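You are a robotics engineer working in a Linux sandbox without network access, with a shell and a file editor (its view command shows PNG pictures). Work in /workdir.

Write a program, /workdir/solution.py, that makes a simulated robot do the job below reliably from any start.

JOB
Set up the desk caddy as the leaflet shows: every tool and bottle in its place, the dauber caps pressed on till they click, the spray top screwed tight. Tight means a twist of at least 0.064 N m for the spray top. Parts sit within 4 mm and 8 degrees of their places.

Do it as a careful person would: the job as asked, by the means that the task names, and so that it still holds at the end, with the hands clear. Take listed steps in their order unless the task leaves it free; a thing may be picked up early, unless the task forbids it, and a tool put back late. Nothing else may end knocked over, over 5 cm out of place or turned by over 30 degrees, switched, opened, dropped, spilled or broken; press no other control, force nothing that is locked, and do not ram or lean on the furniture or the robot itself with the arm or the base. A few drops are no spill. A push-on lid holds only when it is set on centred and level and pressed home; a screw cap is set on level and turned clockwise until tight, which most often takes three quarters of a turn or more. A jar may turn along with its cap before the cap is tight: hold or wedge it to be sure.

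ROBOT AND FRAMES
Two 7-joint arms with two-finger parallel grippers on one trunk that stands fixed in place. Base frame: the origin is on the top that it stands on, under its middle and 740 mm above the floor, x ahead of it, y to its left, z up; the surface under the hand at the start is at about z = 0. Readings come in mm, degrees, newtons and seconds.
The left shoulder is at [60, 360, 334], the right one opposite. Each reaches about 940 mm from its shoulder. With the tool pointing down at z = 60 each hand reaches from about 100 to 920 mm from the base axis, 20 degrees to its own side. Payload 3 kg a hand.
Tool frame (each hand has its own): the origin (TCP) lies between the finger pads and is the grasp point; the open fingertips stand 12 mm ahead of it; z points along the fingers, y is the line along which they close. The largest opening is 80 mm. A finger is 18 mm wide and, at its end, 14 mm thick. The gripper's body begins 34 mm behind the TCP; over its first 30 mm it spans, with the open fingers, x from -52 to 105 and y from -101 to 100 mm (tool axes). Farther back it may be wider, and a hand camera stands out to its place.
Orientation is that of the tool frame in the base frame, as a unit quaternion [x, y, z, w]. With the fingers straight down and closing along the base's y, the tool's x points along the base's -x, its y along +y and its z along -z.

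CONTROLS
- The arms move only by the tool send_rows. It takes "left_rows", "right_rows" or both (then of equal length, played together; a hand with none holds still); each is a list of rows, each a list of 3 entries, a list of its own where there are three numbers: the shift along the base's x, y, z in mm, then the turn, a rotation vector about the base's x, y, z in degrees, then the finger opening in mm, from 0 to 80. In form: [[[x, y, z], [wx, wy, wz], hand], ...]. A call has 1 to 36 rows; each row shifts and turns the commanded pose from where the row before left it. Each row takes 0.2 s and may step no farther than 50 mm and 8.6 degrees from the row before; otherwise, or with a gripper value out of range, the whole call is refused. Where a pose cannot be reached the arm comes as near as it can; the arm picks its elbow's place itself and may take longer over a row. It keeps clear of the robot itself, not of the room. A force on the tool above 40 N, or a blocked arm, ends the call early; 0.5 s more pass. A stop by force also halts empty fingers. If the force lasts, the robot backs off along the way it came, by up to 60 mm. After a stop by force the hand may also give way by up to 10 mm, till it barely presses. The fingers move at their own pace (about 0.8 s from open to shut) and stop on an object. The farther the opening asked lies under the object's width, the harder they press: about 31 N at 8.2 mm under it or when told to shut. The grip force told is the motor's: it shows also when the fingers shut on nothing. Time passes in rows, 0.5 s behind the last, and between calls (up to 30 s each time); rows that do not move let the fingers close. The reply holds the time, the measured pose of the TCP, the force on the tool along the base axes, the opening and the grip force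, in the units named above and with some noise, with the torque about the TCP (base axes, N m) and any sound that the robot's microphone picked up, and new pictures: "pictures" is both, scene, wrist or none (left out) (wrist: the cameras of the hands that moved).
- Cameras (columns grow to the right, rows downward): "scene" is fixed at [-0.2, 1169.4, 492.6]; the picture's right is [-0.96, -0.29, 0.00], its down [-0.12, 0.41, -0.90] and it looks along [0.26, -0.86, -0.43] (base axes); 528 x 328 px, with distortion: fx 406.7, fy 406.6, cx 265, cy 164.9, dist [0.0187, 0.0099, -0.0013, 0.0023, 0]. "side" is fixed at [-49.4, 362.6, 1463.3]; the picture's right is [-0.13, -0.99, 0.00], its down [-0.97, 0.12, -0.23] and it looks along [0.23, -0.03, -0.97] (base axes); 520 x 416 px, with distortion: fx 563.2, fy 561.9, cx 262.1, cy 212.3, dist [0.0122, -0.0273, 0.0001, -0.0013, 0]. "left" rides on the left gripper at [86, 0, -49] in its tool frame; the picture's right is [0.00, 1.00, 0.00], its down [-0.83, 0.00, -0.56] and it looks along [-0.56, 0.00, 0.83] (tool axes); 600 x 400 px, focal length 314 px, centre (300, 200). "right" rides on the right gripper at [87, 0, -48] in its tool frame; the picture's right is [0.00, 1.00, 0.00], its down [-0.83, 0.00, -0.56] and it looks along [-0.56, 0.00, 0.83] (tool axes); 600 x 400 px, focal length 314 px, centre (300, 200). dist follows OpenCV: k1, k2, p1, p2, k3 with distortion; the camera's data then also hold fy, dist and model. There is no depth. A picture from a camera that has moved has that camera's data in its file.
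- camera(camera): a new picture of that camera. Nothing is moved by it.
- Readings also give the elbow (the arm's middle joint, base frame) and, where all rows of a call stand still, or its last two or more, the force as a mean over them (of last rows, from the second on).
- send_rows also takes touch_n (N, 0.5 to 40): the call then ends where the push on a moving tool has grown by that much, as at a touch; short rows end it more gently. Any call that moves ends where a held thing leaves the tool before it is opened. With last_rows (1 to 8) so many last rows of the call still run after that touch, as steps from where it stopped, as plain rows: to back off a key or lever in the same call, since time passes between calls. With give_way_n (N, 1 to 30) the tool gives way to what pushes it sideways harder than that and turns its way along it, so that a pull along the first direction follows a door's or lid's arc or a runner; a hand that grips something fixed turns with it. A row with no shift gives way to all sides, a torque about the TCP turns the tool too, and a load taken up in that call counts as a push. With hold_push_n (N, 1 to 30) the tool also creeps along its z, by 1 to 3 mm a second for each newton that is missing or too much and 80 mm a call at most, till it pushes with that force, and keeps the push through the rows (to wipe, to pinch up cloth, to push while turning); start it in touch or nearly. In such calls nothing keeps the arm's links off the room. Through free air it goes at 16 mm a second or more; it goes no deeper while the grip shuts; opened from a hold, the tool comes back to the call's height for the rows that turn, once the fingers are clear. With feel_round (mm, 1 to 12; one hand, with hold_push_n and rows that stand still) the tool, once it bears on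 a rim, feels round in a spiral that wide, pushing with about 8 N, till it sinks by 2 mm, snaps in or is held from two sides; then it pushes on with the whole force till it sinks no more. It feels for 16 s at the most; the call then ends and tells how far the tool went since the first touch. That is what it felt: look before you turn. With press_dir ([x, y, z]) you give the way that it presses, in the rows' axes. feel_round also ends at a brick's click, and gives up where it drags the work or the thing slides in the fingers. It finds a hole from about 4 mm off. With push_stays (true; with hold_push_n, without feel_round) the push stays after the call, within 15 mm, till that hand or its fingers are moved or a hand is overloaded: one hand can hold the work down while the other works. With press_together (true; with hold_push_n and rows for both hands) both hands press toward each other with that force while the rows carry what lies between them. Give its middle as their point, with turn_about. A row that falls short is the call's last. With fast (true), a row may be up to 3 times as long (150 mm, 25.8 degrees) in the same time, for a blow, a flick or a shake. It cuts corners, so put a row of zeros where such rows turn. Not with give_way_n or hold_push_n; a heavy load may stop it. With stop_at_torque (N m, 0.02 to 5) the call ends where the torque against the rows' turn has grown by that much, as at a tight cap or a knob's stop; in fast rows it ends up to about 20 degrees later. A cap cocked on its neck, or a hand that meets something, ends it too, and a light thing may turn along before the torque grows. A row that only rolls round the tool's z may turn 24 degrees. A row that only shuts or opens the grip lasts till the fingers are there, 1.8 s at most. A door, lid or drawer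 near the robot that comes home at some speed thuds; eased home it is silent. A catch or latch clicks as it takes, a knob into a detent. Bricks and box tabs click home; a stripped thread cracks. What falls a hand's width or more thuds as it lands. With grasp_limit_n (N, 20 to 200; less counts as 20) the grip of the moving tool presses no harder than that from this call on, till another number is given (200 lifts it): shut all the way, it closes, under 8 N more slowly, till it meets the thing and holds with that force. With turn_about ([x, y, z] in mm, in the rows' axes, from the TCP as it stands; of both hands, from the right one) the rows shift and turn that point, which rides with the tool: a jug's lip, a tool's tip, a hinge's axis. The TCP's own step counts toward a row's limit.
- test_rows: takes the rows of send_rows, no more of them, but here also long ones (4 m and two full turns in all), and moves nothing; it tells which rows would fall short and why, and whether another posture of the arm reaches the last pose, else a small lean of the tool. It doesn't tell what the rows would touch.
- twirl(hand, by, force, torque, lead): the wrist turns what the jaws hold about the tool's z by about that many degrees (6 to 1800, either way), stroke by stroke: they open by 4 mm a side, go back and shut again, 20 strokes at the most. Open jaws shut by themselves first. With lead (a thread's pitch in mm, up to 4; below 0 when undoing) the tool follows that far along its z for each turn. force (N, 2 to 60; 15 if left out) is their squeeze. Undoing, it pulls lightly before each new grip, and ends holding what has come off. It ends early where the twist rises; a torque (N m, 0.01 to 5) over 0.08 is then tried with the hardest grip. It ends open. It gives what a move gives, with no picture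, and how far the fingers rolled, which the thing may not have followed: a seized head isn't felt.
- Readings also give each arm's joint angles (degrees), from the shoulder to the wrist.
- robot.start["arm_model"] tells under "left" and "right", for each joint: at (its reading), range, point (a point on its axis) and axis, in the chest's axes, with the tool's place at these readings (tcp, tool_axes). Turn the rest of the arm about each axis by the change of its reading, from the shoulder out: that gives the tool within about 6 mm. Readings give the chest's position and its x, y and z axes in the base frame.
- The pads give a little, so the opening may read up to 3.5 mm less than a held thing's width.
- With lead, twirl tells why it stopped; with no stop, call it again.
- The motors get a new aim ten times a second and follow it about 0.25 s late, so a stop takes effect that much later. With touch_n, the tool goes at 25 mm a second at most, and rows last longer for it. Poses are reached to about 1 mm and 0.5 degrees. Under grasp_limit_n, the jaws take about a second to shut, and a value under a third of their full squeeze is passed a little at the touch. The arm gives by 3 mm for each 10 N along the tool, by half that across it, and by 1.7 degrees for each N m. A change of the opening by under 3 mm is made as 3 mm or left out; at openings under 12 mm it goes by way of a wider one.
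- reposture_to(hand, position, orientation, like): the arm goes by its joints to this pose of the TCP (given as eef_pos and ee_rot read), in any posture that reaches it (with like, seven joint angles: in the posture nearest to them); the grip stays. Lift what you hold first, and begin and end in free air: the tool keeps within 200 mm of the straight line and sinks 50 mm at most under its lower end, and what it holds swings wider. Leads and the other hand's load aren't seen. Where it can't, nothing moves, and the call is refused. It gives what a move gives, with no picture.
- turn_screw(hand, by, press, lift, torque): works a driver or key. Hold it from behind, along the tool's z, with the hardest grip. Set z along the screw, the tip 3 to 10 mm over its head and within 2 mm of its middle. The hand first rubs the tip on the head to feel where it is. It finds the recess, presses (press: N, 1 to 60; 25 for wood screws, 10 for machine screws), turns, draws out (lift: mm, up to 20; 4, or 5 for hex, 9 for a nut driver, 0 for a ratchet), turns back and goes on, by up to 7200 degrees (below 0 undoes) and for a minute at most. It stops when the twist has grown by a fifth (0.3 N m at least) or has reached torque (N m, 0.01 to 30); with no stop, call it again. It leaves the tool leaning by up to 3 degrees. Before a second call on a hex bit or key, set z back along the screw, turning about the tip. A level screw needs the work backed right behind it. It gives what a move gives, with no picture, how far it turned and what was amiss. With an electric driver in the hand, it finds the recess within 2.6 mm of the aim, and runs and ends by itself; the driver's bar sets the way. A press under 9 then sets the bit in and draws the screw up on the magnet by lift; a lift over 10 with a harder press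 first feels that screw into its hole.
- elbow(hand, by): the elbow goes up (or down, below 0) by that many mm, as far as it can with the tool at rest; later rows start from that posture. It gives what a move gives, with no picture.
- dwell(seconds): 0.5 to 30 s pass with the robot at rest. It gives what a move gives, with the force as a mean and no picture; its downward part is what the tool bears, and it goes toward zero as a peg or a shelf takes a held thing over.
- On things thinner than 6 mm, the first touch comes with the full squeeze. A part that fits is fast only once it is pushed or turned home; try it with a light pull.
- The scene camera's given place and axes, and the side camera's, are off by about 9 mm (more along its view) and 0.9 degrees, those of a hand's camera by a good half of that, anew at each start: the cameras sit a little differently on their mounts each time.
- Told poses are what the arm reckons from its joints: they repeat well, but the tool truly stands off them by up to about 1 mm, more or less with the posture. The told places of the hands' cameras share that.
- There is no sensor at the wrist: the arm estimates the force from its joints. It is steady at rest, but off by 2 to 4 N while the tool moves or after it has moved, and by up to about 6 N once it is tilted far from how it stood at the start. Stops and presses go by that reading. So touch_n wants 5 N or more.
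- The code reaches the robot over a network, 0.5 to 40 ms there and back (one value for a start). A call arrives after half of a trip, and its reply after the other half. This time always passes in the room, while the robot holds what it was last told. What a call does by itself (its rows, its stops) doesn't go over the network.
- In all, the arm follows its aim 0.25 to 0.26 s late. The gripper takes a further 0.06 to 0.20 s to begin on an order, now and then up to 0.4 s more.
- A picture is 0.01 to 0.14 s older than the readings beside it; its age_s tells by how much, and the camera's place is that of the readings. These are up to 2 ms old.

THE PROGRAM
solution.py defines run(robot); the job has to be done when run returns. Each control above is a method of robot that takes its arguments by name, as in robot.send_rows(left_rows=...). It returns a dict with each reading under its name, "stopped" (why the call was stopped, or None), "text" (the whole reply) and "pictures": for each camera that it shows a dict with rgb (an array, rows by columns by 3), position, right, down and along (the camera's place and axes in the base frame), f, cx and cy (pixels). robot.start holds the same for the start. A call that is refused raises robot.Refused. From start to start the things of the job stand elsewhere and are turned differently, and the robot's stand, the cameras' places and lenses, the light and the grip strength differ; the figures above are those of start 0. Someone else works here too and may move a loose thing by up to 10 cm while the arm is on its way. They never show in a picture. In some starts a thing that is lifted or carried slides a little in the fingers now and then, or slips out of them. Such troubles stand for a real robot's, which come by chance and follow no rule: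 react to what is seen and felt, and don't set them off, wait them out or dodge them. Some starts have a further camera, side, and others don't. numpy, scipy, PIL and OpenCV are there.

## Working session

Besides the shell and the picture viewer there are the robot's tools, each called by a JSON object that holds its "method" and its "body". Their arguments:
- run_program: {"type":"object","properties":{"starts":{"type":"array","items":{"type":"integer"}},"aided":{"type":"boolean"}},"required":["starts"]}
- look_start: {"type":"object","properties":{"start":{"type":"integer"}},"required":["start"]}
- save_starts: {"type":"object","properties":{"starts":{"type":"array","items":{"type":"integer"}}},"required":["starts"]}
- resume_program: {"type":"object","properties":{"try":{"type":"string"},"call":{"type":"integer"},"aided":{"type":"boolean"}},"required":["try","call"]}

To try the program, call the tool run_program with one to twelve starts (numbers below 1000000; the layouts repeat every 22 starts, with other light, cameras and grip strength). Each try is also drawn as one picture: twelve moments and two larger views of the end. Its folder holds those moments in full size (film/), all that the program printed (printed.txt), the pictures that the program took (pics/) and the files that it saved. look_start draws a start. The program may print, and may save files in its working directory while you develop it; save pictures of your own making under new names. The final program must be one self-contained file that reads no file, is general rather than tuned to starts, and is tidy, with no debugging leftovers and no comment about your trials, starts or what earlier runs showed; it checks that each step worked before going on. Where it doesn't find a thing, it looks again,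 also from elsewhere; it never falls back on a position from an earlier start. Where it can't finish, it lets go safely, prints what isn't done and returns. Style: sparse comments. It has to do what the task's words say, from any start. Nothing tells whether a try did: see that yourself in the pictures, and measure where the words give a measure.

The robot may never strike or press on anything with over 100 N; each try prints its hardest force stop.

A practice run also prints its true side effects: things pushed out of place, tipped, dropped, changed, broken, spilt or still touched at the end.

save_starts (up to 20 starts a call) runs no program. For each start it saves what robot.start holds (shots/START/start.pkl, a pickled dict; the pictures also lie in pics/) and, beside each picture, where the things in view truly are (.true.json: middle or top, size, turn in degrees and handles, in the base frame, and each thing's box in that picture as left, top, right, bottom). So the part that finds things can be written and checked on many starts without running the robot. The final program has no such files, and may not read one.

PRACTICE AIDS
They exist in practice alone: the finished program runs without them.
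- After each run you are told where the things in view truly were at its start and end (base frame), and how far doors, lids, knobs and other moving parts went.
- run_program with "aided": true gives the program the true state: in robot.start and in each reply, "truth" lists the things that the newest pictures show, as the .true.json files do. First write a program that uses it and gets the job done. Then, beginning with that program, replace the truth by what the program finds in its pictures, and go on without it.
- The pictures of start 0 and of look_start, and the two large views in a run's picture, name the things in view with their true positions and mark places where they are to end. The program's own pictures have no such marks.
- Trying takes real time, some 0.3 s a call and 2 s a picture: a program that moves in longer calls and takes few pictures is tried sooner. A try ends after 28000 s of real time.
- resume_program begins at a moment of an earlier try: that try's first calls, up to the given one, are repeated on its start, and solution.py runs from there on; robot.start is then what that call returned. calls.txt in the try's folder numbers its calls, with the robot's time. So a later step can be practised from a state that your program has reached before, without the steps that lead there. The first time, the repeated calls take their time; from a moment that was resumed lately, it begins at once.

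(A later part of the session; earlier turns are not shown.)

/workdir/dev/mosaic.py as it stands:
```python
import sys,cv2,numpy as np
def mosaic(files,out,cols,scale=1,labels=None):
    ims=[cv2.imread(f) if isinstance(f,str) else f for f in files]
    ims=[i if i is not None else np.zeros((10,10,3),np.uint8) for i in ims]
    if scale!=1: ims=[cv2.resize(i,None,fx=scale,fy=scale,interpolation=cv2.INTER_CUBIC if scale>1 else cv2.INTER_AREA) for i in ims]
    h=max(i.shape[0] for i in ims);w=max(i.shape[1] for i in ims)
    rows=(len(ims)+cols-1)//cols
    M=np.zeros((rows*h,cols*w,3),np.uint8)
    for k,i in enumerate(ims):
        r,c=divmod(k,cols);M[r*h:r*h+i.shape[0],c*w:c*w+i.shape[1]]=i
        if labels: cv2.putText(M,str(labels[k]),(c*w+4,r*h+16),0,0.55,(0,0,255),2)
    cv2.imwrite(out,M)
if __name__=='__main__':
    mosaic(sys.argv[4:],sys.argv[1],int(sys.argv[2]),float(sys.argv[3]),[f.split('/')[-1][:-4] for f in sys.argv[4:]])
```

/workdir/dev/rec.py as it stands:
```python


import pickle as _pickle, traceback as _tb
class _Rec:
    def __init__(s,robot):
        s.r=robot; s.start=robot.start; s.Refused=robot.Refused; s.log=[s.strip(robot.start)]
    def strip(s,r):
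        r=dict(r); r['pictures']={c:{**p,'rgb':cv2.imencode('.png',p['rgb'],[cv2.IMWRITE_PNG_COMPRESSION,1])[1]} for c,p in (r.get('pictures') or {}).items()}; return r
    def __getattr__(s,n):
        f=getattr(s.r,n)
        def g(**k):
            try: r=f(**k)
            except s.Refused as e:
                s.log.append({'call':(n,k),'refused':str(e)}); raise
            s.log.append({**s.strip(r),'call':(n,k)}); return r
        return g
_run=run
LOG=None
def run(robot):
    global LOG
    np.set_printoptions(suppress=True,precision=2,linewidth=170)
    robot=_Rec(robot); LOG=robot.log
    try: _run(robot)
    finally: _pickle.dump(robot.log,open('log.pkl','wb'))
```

{"method": "run_program", "body": {"starts": [44,45,48,50,52,54,56,57,60,63,65], "aided": true}}

```text
start 44: the program ran to its end; ended at 97 s after 54 calls; force stops 0; side effects: none; picture: runs/009_start44/film.png
truly, at the start (base frame, mm): desk caddy middle [320.0, 344.0, 15.0], turned -91.0 degrees; spotted cup middle [456.0, 462.0, 39.0], turned -85.0 degrees; dome brush middle [184.0, 210.0, 28.0], turned -17.0 degrees; caddy divider middle [444.0, 296.0, 44.0], turned -86.0 degrees; pocket ruler middle [256.0, 636.0, 16.0], turned 176.0 degrees; paper creaser middle [345.0, 639.0, 17.0], turned 176.0 degrees; black dauber middle [443.0, -27.0, 39.0], turned 28.0 degrees; teal dauber middle [500.0, 126.0, 39.0], turned -143.0 degrees; pink dauber middle [519.0, 32.0, 39.0], turned -134.0 degrees; spritz bottle middle [530.0, -115.0, 40.0], turned -2.0 degrees; mini mister middle [437.0, 168.0, 41.0], turned -65.0 degrees; stamp scrubber middle [340.0, 137.0, 31.0], turned 5.0 degrees; mop brush middle [211.0, 632.0, 20.0], turned 176.0 degrees; glue pen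 middle [302.0, 646.0, 20.0], turned 176.0 degrees; detail brush middle [389.0, 629.0, 19.0], turned 176.0 degrees; dauber cap middle [159.0, 444.0, 10.0], turned 11.0 degrees
truly, at the end (base frame, mm): desk caddy middle [320.0, 344.0, 15.0], turned -91.0 degrees; spotted cup middle [456.0, 462.0, 39.0], turned -85.0 degrees; dome brush middle [184.0, 210.0, 28.0], turned -17.0 degrees; caddy divider middle [444.0, 296.0, 44.0], turned -86.0 degrees; pocket ruler middle [256.0, 636.0, 16.0], turned 176.0 degrees; paper creaser middle [345.0, 639.0, 17.0], turned 176.0 degrees; black dauber middle [443.0, -27.0, 39.0], turned 28.0 degrees; teal dauber middle [500.0, 126.0, 39.0], turned -143.0 degrees; pink dauber middle [519.0, 32.0, 39.0], turned -134.0 degrees; spritz bottle middle [530.0, -115.0, 40.0], turned -2.0 degrees; mini mister middle [437.0, 168.0, 41.0], turned -65.0 degrees; stamp scrubber middle [340.0, 137.0, 31.0], turned 5.0 degrees; mop brush middle [211.0, 632.0, 20.0], turned 176.0 degrees; glue pen middle [302.0, 646.0, 20.0], turned 176.0 degrees; detail brush middle [389.0, 629.0, 19.0], turned 176.0 degrees; dauber cap middle [159.0, 444.0, 10.0], turned 11.0 degrees
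no ik right [483.9  344.   331.29]
no ik right [475.96 369.18 331.29]
no ik right [475.96 318.82 331.29]
no ik right [455.01 385.25 331.29]
no ik right [360.24 358.43 330.  ]
no ik right [298.8  381.13 330.  ]
no ik right [320.85 346.31 330.  ]

start 45: the program ran to its end; ended at 89 s after 54 calls; force stops 0; side effects: none; picture: runs/009_start45/film.png
truly, at the start (base frame, mm): desk caddy middle [305.0, 309.0, 15.0], turned -91.0 degrees; spotted cup middle [456.0, 420.0, 39.0], turned -149.0 degrees; dome brush middle [135.0, 230.0, 28.0], turned 2.0 degrees; caddy divider middle [489.0, 257.0, 44.0], turned -82.0 degrees; pocket ruler middle [227.0, 643.0, 16.0], turned 176.0 degrees; paper creaser middle [315.0, 647.0, 17.0], turned 176.0 degrees; black dauber middle [384.0, -54.0, 39.0], turned 49.0 degrees; teal dauber middle [491.0, 104.0, 39.0], turned 56.0 degrees; pink dauber middle [494.0, 45.0, 39.0], turned 171.0 degrees; spritz bottle middle [138.0, 70.0, 40.0], turned 7.0 degrees; mini mister middle [126.0, 131.0, 41.0], turned 119.0 degrees; stamp scrubber middle [530.0, -35.0, 31.0], turned -82.0 degrees; mop brush middle [182.0, 638.0, 20.0], turned 176.0 degrees; glue pen middle [273.0, 654.0, 20.0], turned 176.0 degrees; detail brush middle [360.0, 637.0, 19.0], turned 176.0 degrees; dauber cap middle [182.0, 311.0, 10.0], turned 16.0 degrees
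truly, at the end (base frame, mm): desk caddy middle [305.0, 309.0, 15.0], turned -91.0 degrees; spotted cup middle [456.0, 420.0, 39.0], turned -149.0 degrees; dome brush middle [135.0, 230.0, 28.0], turned 2.0 degrees; caddy divider middle [489.0, 257.0, 44.0], turned -82.0 degrees; pocket ruler middle [227.0, 643.0, 16.0], turned 176.0 degrees; paper creaser middle [315.0, 647.0, 17.0], turned 176.0 degrees; black dauber middle [384.0, -54.0, 39.0], turned 49.0 degrees; teal dauber middle [491.0, 104.0, 39.0], turned 56.0 degrees; pink dauber middle [494.0, 45.0, 39.0], turned 171.0 degrees; spritz bottle middle [138.0, 70.0, 40.0], turned 7.0 degrees; mini mister middle [126.0, 131.0, 41.0], turned 119.0 degrees; stamp scrubber middle [530.0, -35.0, 31.0], turned -82.0 degrees; mop brush middle [182.0, 638.0, 20.0], turned 176.0 degrees; glue pen middle [273.0, 654.0, 20.0], turned 176.0 degrees; detail brush middle [360.0, 637.0, 19.0], turned 176.0 degrees; dauber cap middle [182.0, 311.0, 10.0], turned 16.0 degrees
no ik right [483.9  309.   331.29]
no ik right [475.96 334.18 331.29]
no ik right [345.2  323.54 330.  ]
no ik right [283.7  346.07 330.  ]
refused right [290.97 270.68 330.  ] [69.89 25.66  0.   82.2  -0.   77.14  0.  ] it found no way there; nothing moved
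no ik right [305.85 311.31 330.  ]

start 48: the program ran to its end; ended at 114 s after 63 calls; force stops 0; side effects: none; picture: runs/009_start48/film.png
truly, at the start (base frame, mm): desk caddy middle [316.0, 223.0, 15.0], turned -90.0 degrees; spotted cup middle [463.0, 13.0, 39.0], turned -94.0 degrees; dome brush middle [189.0, 138.0, 28.0], turned 103.0 degrees; caddy divider middle [479.0, 223.0, 44.0], turned -87.0 degrees; pocket ruler middle [222.0, 528.0, 16.0], turned 147.0 degrees; paper creaser middle [301.0, 489.0, 17.0], turned 147.0 degrees; black dauber middle [100.0, -56.0, 39.0], turned 172.0 degrees; teal dauber middle [182.0, 291.0, 39.0], turned -96.0 degrees; pink dauber middle [473.0, -98.0, 39.0], turned -145.0 degrees; spritz bottle middle [312.0, -48.0, 40.0], turned -140.0 degrees; mini mister middle [371.0, -79.0, 41.0], turned -130.0 degrees; stamp scrubber middle [228.0, -126.0, 31.0], turned 159.0 degrees; mop brush middle [180.0, 546.0, 20.0], turned 147.0 degrees; glue pen middle [267.0, 515.0, 20.0], turned 147.0 degrees; detail brush middle [335.0, 458.0, 19.0], turned 147.0 degrees; dauber cap middle [354.0, 22.0, 10.0], turned 134.0 degrees
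truly, at the end (base frame, mm): desk caddy middle [316.0, 223.0, 15.0], turned -90.0 degrees; spotted cup middle [463.0, 13.0, 39.0], turned -94.0 degrees; dome brush middle [189.0, 138.0, 28.0], turned 103.0 degrees; caddy divider middle [479.0, 223.0, 44.0], turned -87.0 degrees; pocket ruler middle [222.0, 528.0, 16.0], turned 147.0 degrees; paper creaser middle [301.0, 489.0, 17.0], turned 147.0 degrees; black dauber middle [100.0, -56.0, 39.0], turned 172.0 degrees; teal dauber middle [182.0, 291.0, 39.0], turned -96.0 degrees; pink dauber middle [473.0, -98.0, 39.0], turned -145.0 degrees; spritz bottle middle [312.0, -48.0, 40.0], turned -140.0 degrees; mini mister middle [371.0, -79.0, 41.0], turned -130.0 degrees; stamp scrubber middle [228.0, -126.0, 31.0], turned 159.0 degrees; mop brush middle [180.0, 546.0, 20.0], turned 147.0 degrees; glue pen middle [267.0, 515.0, 20.0], turned 147.0 degrees; detail brush middle [335.0, 458.0, 19.0], turned 147.0 degrees; dauber cap middle [354.0, 22.0, 10.0], turned 134.0 degrees
no ik right [483.9  223.   331.29]
no ik right [475.96 248.18 331.29]
refused right [297.06 261.33 330.  ] [ 80.92  43.72  -8.21  54.16 -17.44 107.61 -44.19] it found no way there; nothing moved

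start 50: the program ran to its end; ended at 107 s after 63 calls; force stops 0; side effects: none; picture: runs/009_start50/film.png
truly, at the start (base frame, mm): desk caddy middle [308.0, 228.0, 15.0], turned -105.0 degrees; spotted cup middle [483.0, 303.0, 39.0], turned -110.0 degrees; dome brush middle [237.0, -10.0, 28.0], turned -140.0 degrees; caddy divider middle [458.0, 160.0, 44.0], turned -90.0 degrees; pocket ruler middle [379.0, 537.0, 16.0], turned 172.0 degrees; paper creaser middle [467.0, 534.0, 17.0], turned 172.0 degrees; black dauber middle [510.0, 170.0, 39.0], turned 178.0 degrees; teal dauber middle [250.0, -108.0, 39.0], turned 5.0 degrees; pink dauber middle [397.0, -87.0, 39.0], turned 16.0 degrees; spritz bottle middle [554.0, -21.0, 40.0], turned -118.0 degrees; mini mister middle [331.0, -22.0, 41.0], turned -166.0 degrees; stamp scrubber middle [633.0, -76.0, 31.0], turned -97.0 degrees; mop brush middle [333.0, 536.0, 20.0], turned 172.0 degrees; glue pen middle [425.0, 544.0, 20.0], turned 172.0 degrees; detail brush middle [511.0, 520.0, 19.0], turned 172.0 degrees; dauber cap middle [31.0, 133.0, 10.0], turned -87.0 degrees
truly, at the end (base frame, mm): desk caddy middle [308.0, 228.0, 15.0], turned -105.0 degrees; spotted cup middle [483.0, 303.0, 39.0], turned -110.0 degrees; dome brush middle [237.0, -10.0, 28.0], turned -140.0 degrees; caddy divider middle [458.0, 160.0, 44.0], turned -90.0 degrees; pocket ruler middle [379.0, 537.0, 16.0], turned 172.0 degrees; paper creaser middle [467.0, 534.0, 17.0], turned 172.0 degrees; black dauber middle [510.0, 170.0, 39.0], turned 178.0 degrees; teal dauber middle [250.0, -108.0, 39.0], turned 5.0 degrees; pink dauber middle [397.0, -87.0, 39.0], turned 16.0 degrees; spritz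 bottle middle [554.0, -21.0, 40.0], turned -118.0 degrees; mini mister middle [331.0, -22.0, 41.0], turned -166.0 degrees; stamp scrubber middle [633.0, -76.0, 31.0], turned -97.0 degrees; mop brush middle [333.0, 536.0, 20.0], turned 172.0 degrees; glue pen middle [425.0, 544.0, 20.0], turned 172.0 degrees; detail brush middle [511.0, 520.0, 19.0], turned 172.0 degrees; dauber cap middle [31.0, 133.0, 10.0], turned -87.0 degrees
no ik right [483.9  228.   331.29]
no ik right [475.96 253.18 331.29]
refused right [288.5  266.05 330.  ] [ 81.72  44.29  -8.25  53.21 -17.4  107.97 -44.33] it found no way there; nothing moved

start 52: the program ran to its end; ended at 110 s after 65 calls; force stops 0; side effects: none; picture: runs/009_start52/film.png
truly, at the start (base frame, mm): desk caddy middle [308.0, -70.0, 15.0], turned -90.0 degrees; spotted cup middle [468.0, 65.0, 39.0], turned -137.0 degrees; dome brush middle [272.0, -314.0, 28.0], turned 155.0 degrees; caddy divider middle [478.0, -177.0, 44.0], turned -81.0 degrees; pocket ruler middle [189.0, 202.0, 16.0], turned 176.0 degrees; paper creaser middle [278.0, 207.0, 17.0], turned 176.0 degrees; black dauber middle [594.0, -400.0, 39.0], turned 40.0 degrees; teal dauber middle [502.0, -313.0, 39.0], turned -61.0 degrees; pink dauber middle [295.0, -438.0, 39.0], turned 33.0 degrees; spritz bottle middle [402.0, -256.0, 40.0], turned 66.0 degrees; mini mister middle [300.0, -248.0, 41.0], turned 122.0 degrees; stamp scrubber middle [229.0, -406.0, 31.0], turned -123.0 degrees; mop brush middle [144.0, 198.0, 20.0], turned 176.0 degrees; glue pen middle [235.0, 213.0, 20.0], turned 176.0 degrees; detail brush middle [322.0, 196.0, 19.0], turned 176.0 degrees; dauber cap middle [162.0, -115.0, 10.0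], turned 85.0 degrees
truly, at the end (base frame, mm): desk caddy middle [308.0, -70.0, 15.0], turned -90.0 degrees; spotted cup middle [468.0, 65.0, 39.0], turned -137.0 degrees; dome brush middle [272.0, -314.0, 28.0], turned 155.0 degrees; caddy divider middle [478.0, -177.0, 44.0], turned -81.0 degrees; pocket ruler middle [189.0, 202.0, 16.0], turned 176.0 degrees; paper creaser middle [278.0, 207.0, 17.0], turned 176.0 degrees; black dauber middle [594.0, -400.0, 39.0], turned 40.0 degrees; teal dauber middle [502.0, -313.0, 39.0], turned -61.0 degrees; pink dauber middle [295.0, -438.0, 39.0], turned 33.0 degrees; spritz bottle middle [402.0, -256.0, 40.0], turned 66.0 degrees; mini mister middle [300.0, -248.0, 41.0], turned 122.0 degrees; stamp scrubber middle [229.0, -406.0, 31.0], turned -123.0 degrees; mop brush middle [144.0, 198.0, 20.0], turned 176.0 degrees; glue pen middle [235.0, 213.0, 20.0], turned 176.0 degrees; detail brush middle [322.0, 196.0, 19.0], turned 176.0 degrees; dauber cap middle [162.0, -115.0, 10.0], turned 85.0 degrees

start 54: the program ran to its end; ended at 82 s after 52 calls; force stops 0; side effects: none; picture: runs/009_start54/film.png
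truly, at the start (base frame, mm): desk caddy middle [254.0, 280.0, 15.0], turned -90.0 degrees; spotted cup middle [395.0, 358.0, 39.0], turned -67.0 degrees; dome brush middle [21.0, 97.0, 28.0], turned -47.0 degrees; caddy divider middle [371.0, 220.0, 44.0], turned -88.0 degrees; pocket ruler middle [214.0, 558.0, 16.0], turned -154.0 degrees; paper creaser middle [289.0, 606.0, 17.0], turned -154.0 degrees; black dauber middle [234.0, -87.0, 39.0], turned 2.0 degrees; teal dauber middle [375.0, -45.0, 39.0], turned 100.0 degrees; pink dauber middle [122.0, 228.0, 39.0], turned -27.0 degrees; spritz bottle middle [195.0, -23.0, 40.0], turned -86.0 degrees; mini mister middle [376.0, 10.0, 41.0], turned -154.0 degrees; stamp scrubber middle [134.0, 152.0, 31.0], turned -41.0 degrees; mop brush middle [177.0, 532.0, 20.0], turned -154.0 degrees; glue pen middle [249.0, 591.0, 20.0], turned -154.0 degrees; detail brush middle [333.0, 619.0, 19.0], turned -154.0 degrees; dauber cap middle [278.0, 94.0, 10.0], turned -6.0 degrees
truly, at the end (base frame, mm): desk caddy middle [254.0, 280.0, 15.0], turned -90.0 degrees; spotted cup middle [395.0, 358.0, 39.0], turned -67.0 degrees; dome brush middle [21.0, 97.0, 28.0], turned -47.0 degrees; caddy divider middle [371.0, 220.0, 44.0], turned -88.0 degrees; pocket ruler middle [214.0, 558.0, 16.0], turned -154.0 degrees; paper creaser middle [289.0, 606.0, 17.0], turned -154.0 degrees; black dauber middle [234.0, -87.0, 39.0], turned 2.0 degrees; teal dauber middle [375.0, -45.0, 39.0], turned 100.0 degrees; pink dauber middle [122.0, 228.0, 39.0], turned -27.0 degrees; spritz bottle middle [195.0, -23.0, 40.0], turned -86.0 degrees; mini mister middle [376.0, 10.0, 41.0], turned -154.0 degrees; stamp scrubber middle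 [134.0, 152.0, 31.0], turned -41.0 degrees; mop brush middle [177.0, 532.0, 20.0], turned -154.0 degrees; glue pen middle [249.0, 591.0, 20.0], turned -154.0 degrees; detail brush middle [333.0, 619.0, 19.0], turned -154.0 degrees; dauber cap middle [278.0, 94.0, 10.0], turned -6.0 degrees
no ik left [216.28 295.56 330.  ]
no ik right [483.9  280.   331.29]
no ik right [475.96 305.18 331.29]
no ik right [293.31 296.8  330.  ]
no ik right [230.63 315.8  330.  ]
refused right [242.16 240.95 330.  ] [73.14 17.05  0.   95.04 -0.   72.91  0.  ] it found no way there; nothing moved
refused right [254.71 282.36 330.  ] [ 73.14  40.53  -0.    56.63   0.   102.85   0.  ] it found no way there; nothing moved

start 56: the program ran to its end; ended at 111 s after 65 calls; force stops 0; side effects: none; picture: runs/009_start56/film.png
truly, at the start (base frame, mm): desk caddy middle [299.0, 87.0, 15.0], turned -89.0 degrees; spotted cup middle [433.0, 180.0, 39.0], turned -72.0 degrees; dome brush middle [559.0, -195.0, 28.0], turned 40.0 degrees; caddy divider middle [466.0, -48.0, 44.0], turned -109.0 degrees; pocket ruler middle [320.0, 372.0, 16.0], turned -165.0 degrees; paper creaser middle [403.0, 404.0, 17.0], turned -165.0 degrees; black dauber middle [460.0, -248.0, 39.0], turned -45.0 degrees; teal dauber middle [112.0, -99.0, 39.0], turned 107.0 degrees; pink dauber middle [205.0, -235.0, 39.0], turned 154.0 degrees; spritz bottle middle [381.0, -109.0, 40.0], turned -45.0 degrees; mini mister middle [318.0, -98.0, 41.0], turned 46.0 degrees; stamp scrubber middle [83.0, -38.0, 31.0], turned 33.0 degrees; mop brush middle [279.0, 354.0, 20.0], turned -165.0 degrees; glue pen middle [361.0, 397.0, 20.0], turned -165.0 degrees; detail brush middle [449.0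, 408.0, 19.0], turned -165.0 degrees; dauber cap middle [122.0, -167.0, 10.0], turned 93.0 degrees
truly, at the end (base frame, mm): desk caddy middle [299.0, 87.0, 15.0], turned -89.0 degrees; spotted cup middle [433.0, 180.0, 39.0], turned -72.0 degrees; dome brush middle [559.0, -195.0, 28.0], turned 40.0 degrees; caddy divider middle [466.0, -48.0, 44.0], turned -109.0 degrees; pocket ruler middle [320.0, 372.0, 16.0], turned -165.0 degrees; paper creaser middle [403.0, 404.0, 17.0], turned -165.0 degrees; black dauber middle [460.0, -248.0, 39.0], turned -45.0 degrees; teal dauber middle [112.0, -99.0, 39.0], turned 107.0 degrees; pink dauber middle [205.0, -235.0, 39.0], turned 154.0 degrees; spritz bottle middle [381.0, -109.0, 40.0], turned -45.0 degrees; mini mister middle [318.0, -98.0, 41.0], turned 46.0 degrees; stamp scrubber middle [83.0, -38.0, 31.0], turned 33.0 degrees; mop brush middle [279.0, 354.0, 20.0], turned -165.0 degrees; glue pen middle [361.0, 397.0, 20.0], turned -165.0 degrees; detail brush middle [449.0, 408.0, 19.0], turned -165.0 degrees; dauber cap middle [122.0, -167.0, 10.0], turned 93.0 degrees

start 57: the program ran to its end; ended at 114 s after 65 calls; force stops 0; side effects: none; picture: runs/009_start57/film.png
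truly, at the start (base frame, mm): desk caddy middle [318.0, 7.0, 15.0], turned -90.0 degrees; spotted cup middle [599.0, 285.0, 39.0], turned 18.0 degrees; dome brush middle [473.0, 55.0, 28.0], turned 83.0 degrees; caddy divider middle [475.0, -72.0, 44.0], turned -100.0 degrees; pocket ruler middle [273.0, 303.0, 16.0], turned -175.0 degrees; paper creaser middle [360.0, 320.0, 17.0], turned -175.0 degrees; black dauber middle [64.0, -179.0, 39.0], turned -101.0 degrees; teal dauber middle [252.0, -226.0, 39.0], turned 177.0 degrees; pink dauber middle [455.0, -351.0, 39.0], turned -116.0 degrees; spritz bottle middle [360.0, -344.0, 40.0], turned 90.0 degrees; mini mister middle [165.0, -274.0, 41.0], turned -179.0 degrees; stamp scrubber middle [540.0, -326.0, 31.0], turned 28.0 degrees; mop brush middle [228.0, 292.0, 20.0], turned -175.0 degrees; glue pen middle [317.0, 320.0, 20.0], turned -175.0 degrees; detail brush middle [405.0, 316.0, 19.0], turned -175.0 degrees; dauber cap middle [391.0, -183.0, 10.0], turned -164.0 degrees
truly, at the end (base frame, mm): desk caddy middle [318.0, 7.0, 15.0], turned -90.0 degrees; spotted cup middle [599.0, 285.0, 39.0], turned 18.0 degrees; dome brush middle [473.0, 55.0, 28.0], turned 83.0 degrees; caddy divider middle [475.0, -72.0, 44.0], turned -100.0 degrees; pocket ruler middle [273.0, 303.0, 16.0], turned -175.0 degrees; paper creaser middle [360.0, 320.0, 17.0], turned -175.0 degrees; black dauber middle [64.0, -179.0, 39.0], turned -101.0 degrees; teal dauber middle [252.0, -226.0, 39.0], turned 177.0 degrees; pink dauber middle [455.0, -351.0, 39.0], turned -116.0 degrees; spritz bottle middle [360.0, -344.0, 40.0], turned 90.0 degrees; mini mister middle [165.0, -274.0, 41.0], turned -179.0 degrees; stamp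 scrubber middle [540.0, -326.0, 31.0], turned 28.0 degrees; mop brush middle [228.0, 292.0, 20.0], turned -175.0 degrees; glue pen middle [317.0, 320.0, 20.0], turned -175.0 degrees; detail brush middle [405.0, 316.0, 19.0], turned -175.0 degrees; dauber cap middle [391.0, -183.0, 10.0], turned -164.0 degrees

start 60: the program ran to its end; ended at 109 s after 63 calls; force stops 0; side effects: none; picture: runs/009_start60/film.png
truly, at the start (base frame, mm): desk caddy middle [209.0, 118.0, 15.0], turned -173.0 degrees; spotted cup middle [439.0, 200.0, 39.0], turned -57.0 degrees; dome brush middle [453.0, -67.0, 28.0], turned 112.0 degrees; caddy divider middle [440.0, 56.0, 44.0], turned -78.0 degrees; pocket ruler middle [327.0, 431.0, 16.0], turned 166.0 degrees; paper creaser middle [415.0, 419.0, 17.0], turned 166.0 degrees; black dauber middle [549.0, -231.0, 39.0], turned -169.0 degrees; teal dauber middle [164.0, -62.0, 39.0], turned 118.0 degrees; pink dauber middle [180.0, -232.0, 39.0], turned 155.0 degrees; spritz bottle middle [492.0, -157.0, 40.0], turned -2.0 degrees; mini mister middle [326.0, -20.0, 41.0], turned 111.0 degrees; stamp scrubber middle [305.0, -119.0, 31.0], turned 42.0 degrees; mop brush middle [282.0, 435.0, 20.0], turned 166.0 degrees; glue pen middle [374.0, 433.0, 20.0], turned 166.0 degrees; detail brush middle [457.0, 401.0, 19.0], turned 166.0 degrees; dauber cap middle [243.0, -138.0, 10.0], turned -54.0 degrees
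truly, at the end (base frame, mm): desk caddy middle [209.0, 118.0, 15.0], turned -173.0 degrees; spotted cup middle [439.0, 200.0, 39.0], turned -57.0 degrees; dome brush middle [453.0, -67.0, 28.0], turned 112.0 degrees; caddy divider middle [440.0, 56.0, 44.0], turned -78.0 degrees; pocket ruler middle [327.0, 431.0, 16.0], turned 166.0 degrees; paper creaser middle [415.0, 419.0, 17.0], turned 166.0 degrees; black dauber middle [549.0, -231.0, 39.0], turned -169.0 degrees; teal dauber middle [164.0, -62.0, 39.0], turned 118.0 degrees; pink dauber middle [180.0, -232.0, 39.0], turned 155.0 degrees; spritz bottle middle [492.0, -157.0, 40.0], turned -2.0 degrees; mini mister middle [326.0, -20.0, 41.0], turned 111.0 degrees; stamp scrubber middle [305.0, -119.0, 31.0], turned 42.0 degrees; mop brush middle [282.0, 435.0, 20.0], turned 166.0 degrees; glue pen middle [374.0, 433.0, 20.0], turned 166.0 degrees; detail brush middle [457.0, 401.0, 19.0], turned 166.0 degrees; dauber cap middle [243.0, -138.0, 10.0], turned -54.0 degrees
refused right [185.91 153.98 330.  ] [ 89.03  13.19  -5.26 100.93 -19.47  93.28 -35.41] it found no way there; nothing moved

start 63: the program ran to its end; ended at 86 s after 50 calls; force stops 0; side effects: none; picture: runs/009_start63/film.png
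truly, at the start (base frame, mm): desk caddy middle [316.0, 442.0, 15.0], turned -85.0 degrees; spotted cup middle [470.0, 539.0, 39.0], turned 3.0 degrees; dome brush middle [489.0, 221.0, 28.0], turned -89.0 degrees; caddy divider middle [459.0, 385.0, 44.0], turned -91.0 degrees; pocket ruler middle [224.0, 726.0, 16.0], turned 171.0 degrees; paper creaser middle [313.0, 723.0, 17.0], turned 171.0 degrees; black dauber middle [272.0, 61.0, 39.0], turned 46.0 degrees; teal dauber middle [325.0, 140.0, 39.0], turned 111.0 degrees; pink dauber middle [436.0, 129.0, 39.0], turned 134.0 degrees; spritz bottle middle [288.0, 252.0, 40.0], turned 27.0 degrees; mini mister middle [610.0, 157.0, 41.0], turned -51.0 degrees; stamp scrubber middle [639.0, 269.0, 31.0], turned -1.0 degrees; mop brush middle [179.0, 725.0, 20.0], turned 171.0 degrees; glue pen middle [271.0, 733.0, 20.0], turned 171.0 degrees; detail brush middle [356.0, 708.0, 19.0], turned 171.0 degrees; dauber cap middle [160.0, 243.0, 10.0], turned -12.0 degrees
truly, at the end (base frame, mm): desk caddy middle [316.0, 442.0, 15.0], turned -85.0 degrees; spotted cup middle [470.0, 539.0, 39.0], turned 3.0 degrees; dome brush middle [489.0, 221.0, 28.0], turned -89.0 degrees; caddy divider middle [459.0, 385.0, 44.0], turned -91.0 degrees; pocket ruler middle [224.0, 726.0, 16.0], turned 171.0 degrees; paper creaser middle [313.0, 723.0, 17.0], turned 171.0 degrees; black dauber middle [272.0, 61.0, 39.0], turned 46.0 degrees; teal dauber middle [325.0, 140.0, 39.0], turned 111.0 degrees; pink dauber middle [436.0, 129.0, 39.0], turned 134.0 degrees; spritz bottle middle [288.0, 252.0, 40.0], turned 27.0 degrees; mini mister middle [610.0, 157.0, 41.0], turned -51.0 degrees; stamp scrubber middle [639.0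, 269.0, 31.0], turned -1.0 degrees; mop brush middle [179.0, 725.0, 20.0], turned 171.0 degrees; glue pen middle [271.0, 733.0, 20.0], turned 171.0 degrees; detail brush middle [356.0, 708.0, 19.0], turned 171.0 degrees; dauber cap middle [160.0, 243.0, 10.0], turned -12.0 degrees
no ik left [ 483.9  1012.    331.29]
no ik right [483.9  252.   331.29]
no ik right [475.96 277.18 331.29]
no ik right [483.9  442.   331.29]
no ik right [475.96 467.18 331.29]
no ik right [475.96 416.82 331.29]
no ik right [455.01 483.25 331.29]
no ik right [243.9  442.   331.29]
no ik right [235.96 467.18 331.29]
refused right [235.96 416.82 331.29] [61.74 45.34 15.18 58.52 23.41 68.44 99.54] it found no way there; nothing moved
no ik right [215.01 483.25 331.29]
no ik right [355.56 458.22 330.  ]
no ik right [293.16 478.14 330.  ]
no ik right [303.59 403.13 330.  ]
no ik right [316.75 444.35 330.  ]

start 65: the program ran to its end; ended at 106 s after 63 calls; force stops 0; side effects: none; picture: runs/009_start65/film.png
truly, at the start (base frame, mm): desk caddy middle [301.0, -159.0, 15.0], turned -93.0 degrees; spotted cup middle [454.0, -59.0, 39.0], turned 143.0 degrees; dome brush middle [481.0, -479.0, 28.0], turned 3.0 degrees; caddy divider middle [467.0, -242.0, 44.0], turned -62.0 degrees; pocket ruler middle [194.0, 114.0, 16.0], turned 164.0 degrees; paper creaser middle [281.0, 98.0, 17.0], turned 164.0 degrees; black dauber middle [615.0, -433.0, 39.0], turned 141.0 degrees; teal dauber middle [503.0, -378.0, 39.0], turned -120.0 degrees; pink dauber middle [334.0, -379.0, 39.0], turned -7.0 degrees; spritz bottle middle [398.0, -354.0, 40.0], turned 29.0 degrees; mini mister middle [263.0, -347.0, 41.0], turned 148.0 degrees; stamp scrubber middle [101.0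, -490.0, 31.0], turned 75.0 degrees; mop brush middle [149.0, 120.0, 20.0], turned 163.0 degrees; glue pen middle [241.0, 114.0, 20.0], turned 164.0 degrees; detail brush middle [323.0, 78.0, 19.0], turned 164.0 degrees; dauber cap middle [85.0, -223.0, 10.0], turned -76.0 degrees
truly, at the end (base frame, mm): desk caddy middle [301.0, -159.0, 15.0], turned -93.0 degrees; spotted cup middle [454.0, -59.0, 39.0], turned 143.0 degrees; dome brush middle [481.0, -479.0, 28.0], turned 3.0 degrees; caddy divider middle [467.0, -242.0, 44.0], turned -62.0 degrees; pocket ruler middle [194.0, 114.0, 16.0], turned 164.0 degrees; paper creaser middle [281.0, 98.0, 17.0], turned 164.0 degrees; black dauber middle [615.0, -433.0, 39.0], turned 141.0 degrees; teal dauber middle [503.0, -378.0, 39.0], turned -120.0 degrees; pink dauber middle [334.0, -379.0, 39.0], turned -7.0 degrees; spritz bottle middle [398.0, -354.0, 40.0], turned 29.0 degrees; mini mister middle [263.0, -347.0, 41.0], turned 148.0 degrees; stamp scrubber middle [101.0, -490.0, 31.0], turned 75.0 degrees; mop brush middle [149.0, 120.0, 20.0], turned 163.0 degrees; glue pen middle [241.0, 114.0, 20.0], turned 164.0 degrees; detail brush middle [323.0, 78.0, 19.0], turned 164.0 degrees; dauber cap middle [85.0, -223.0, 10.0], turned -76.0 degrees
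refused left [ 282.87 -197.72  330.  ] [ 81.    26.73  -6.84  81.38 -18.63  98.35 -39.3 ] it found no way there; nothing moved
```

```bash
cd /workdir
cat > dev/lg.py <<'E'
import pickle,cv2,numpy as np,glob,sys
sys.path.insert(0,'/workdir/dev')
from mosaic import mosaic
np.set_printoptions(suppress=True,precision=2,linewidth=170)
def load(run):
    L=pickle.load(open(f'{run}/log.pkl','rb'))
    for r in L:
        for p in (r.get('pictures') or {}).values(): p['rgb']=cv2.imdecode(p['rgb'],1)
    return L
def shots(L):
    return [(i,h,r) for i,r in enumerate(L) for h in (r.get('pictures') or {}) if i and h in('left','right')]
SURV=sorted(glob.glob('/workdir/runs/00[89]_start*'))
E
python3 - <<'E'
import sys; sys.path.insert(0,'dev')
from lg import *
ims=[];im2=[]
for run in SURV:
    L=load(run);S=shots(L)
    for i,h,r in S:
        if r['pictures'][h]['along'][2]>-.7 and abs(r[h+'_eef_pos'][0]-500)<3: ims.append(r['pictures'][h]['rgb'][::-1,::-1,::-1][20:340,80:520].copy())
    R=[r['pictures'][h]['rgb'][::-1,::-1,::-1].copy() for i,h,r in S if h=='right']
    im2.append(R[2])
mosaic(ims,'view/l1.png',4,1.1);mosaic(im2,'view/l2.png',4,.8)
E
```

```text
(no output)
```

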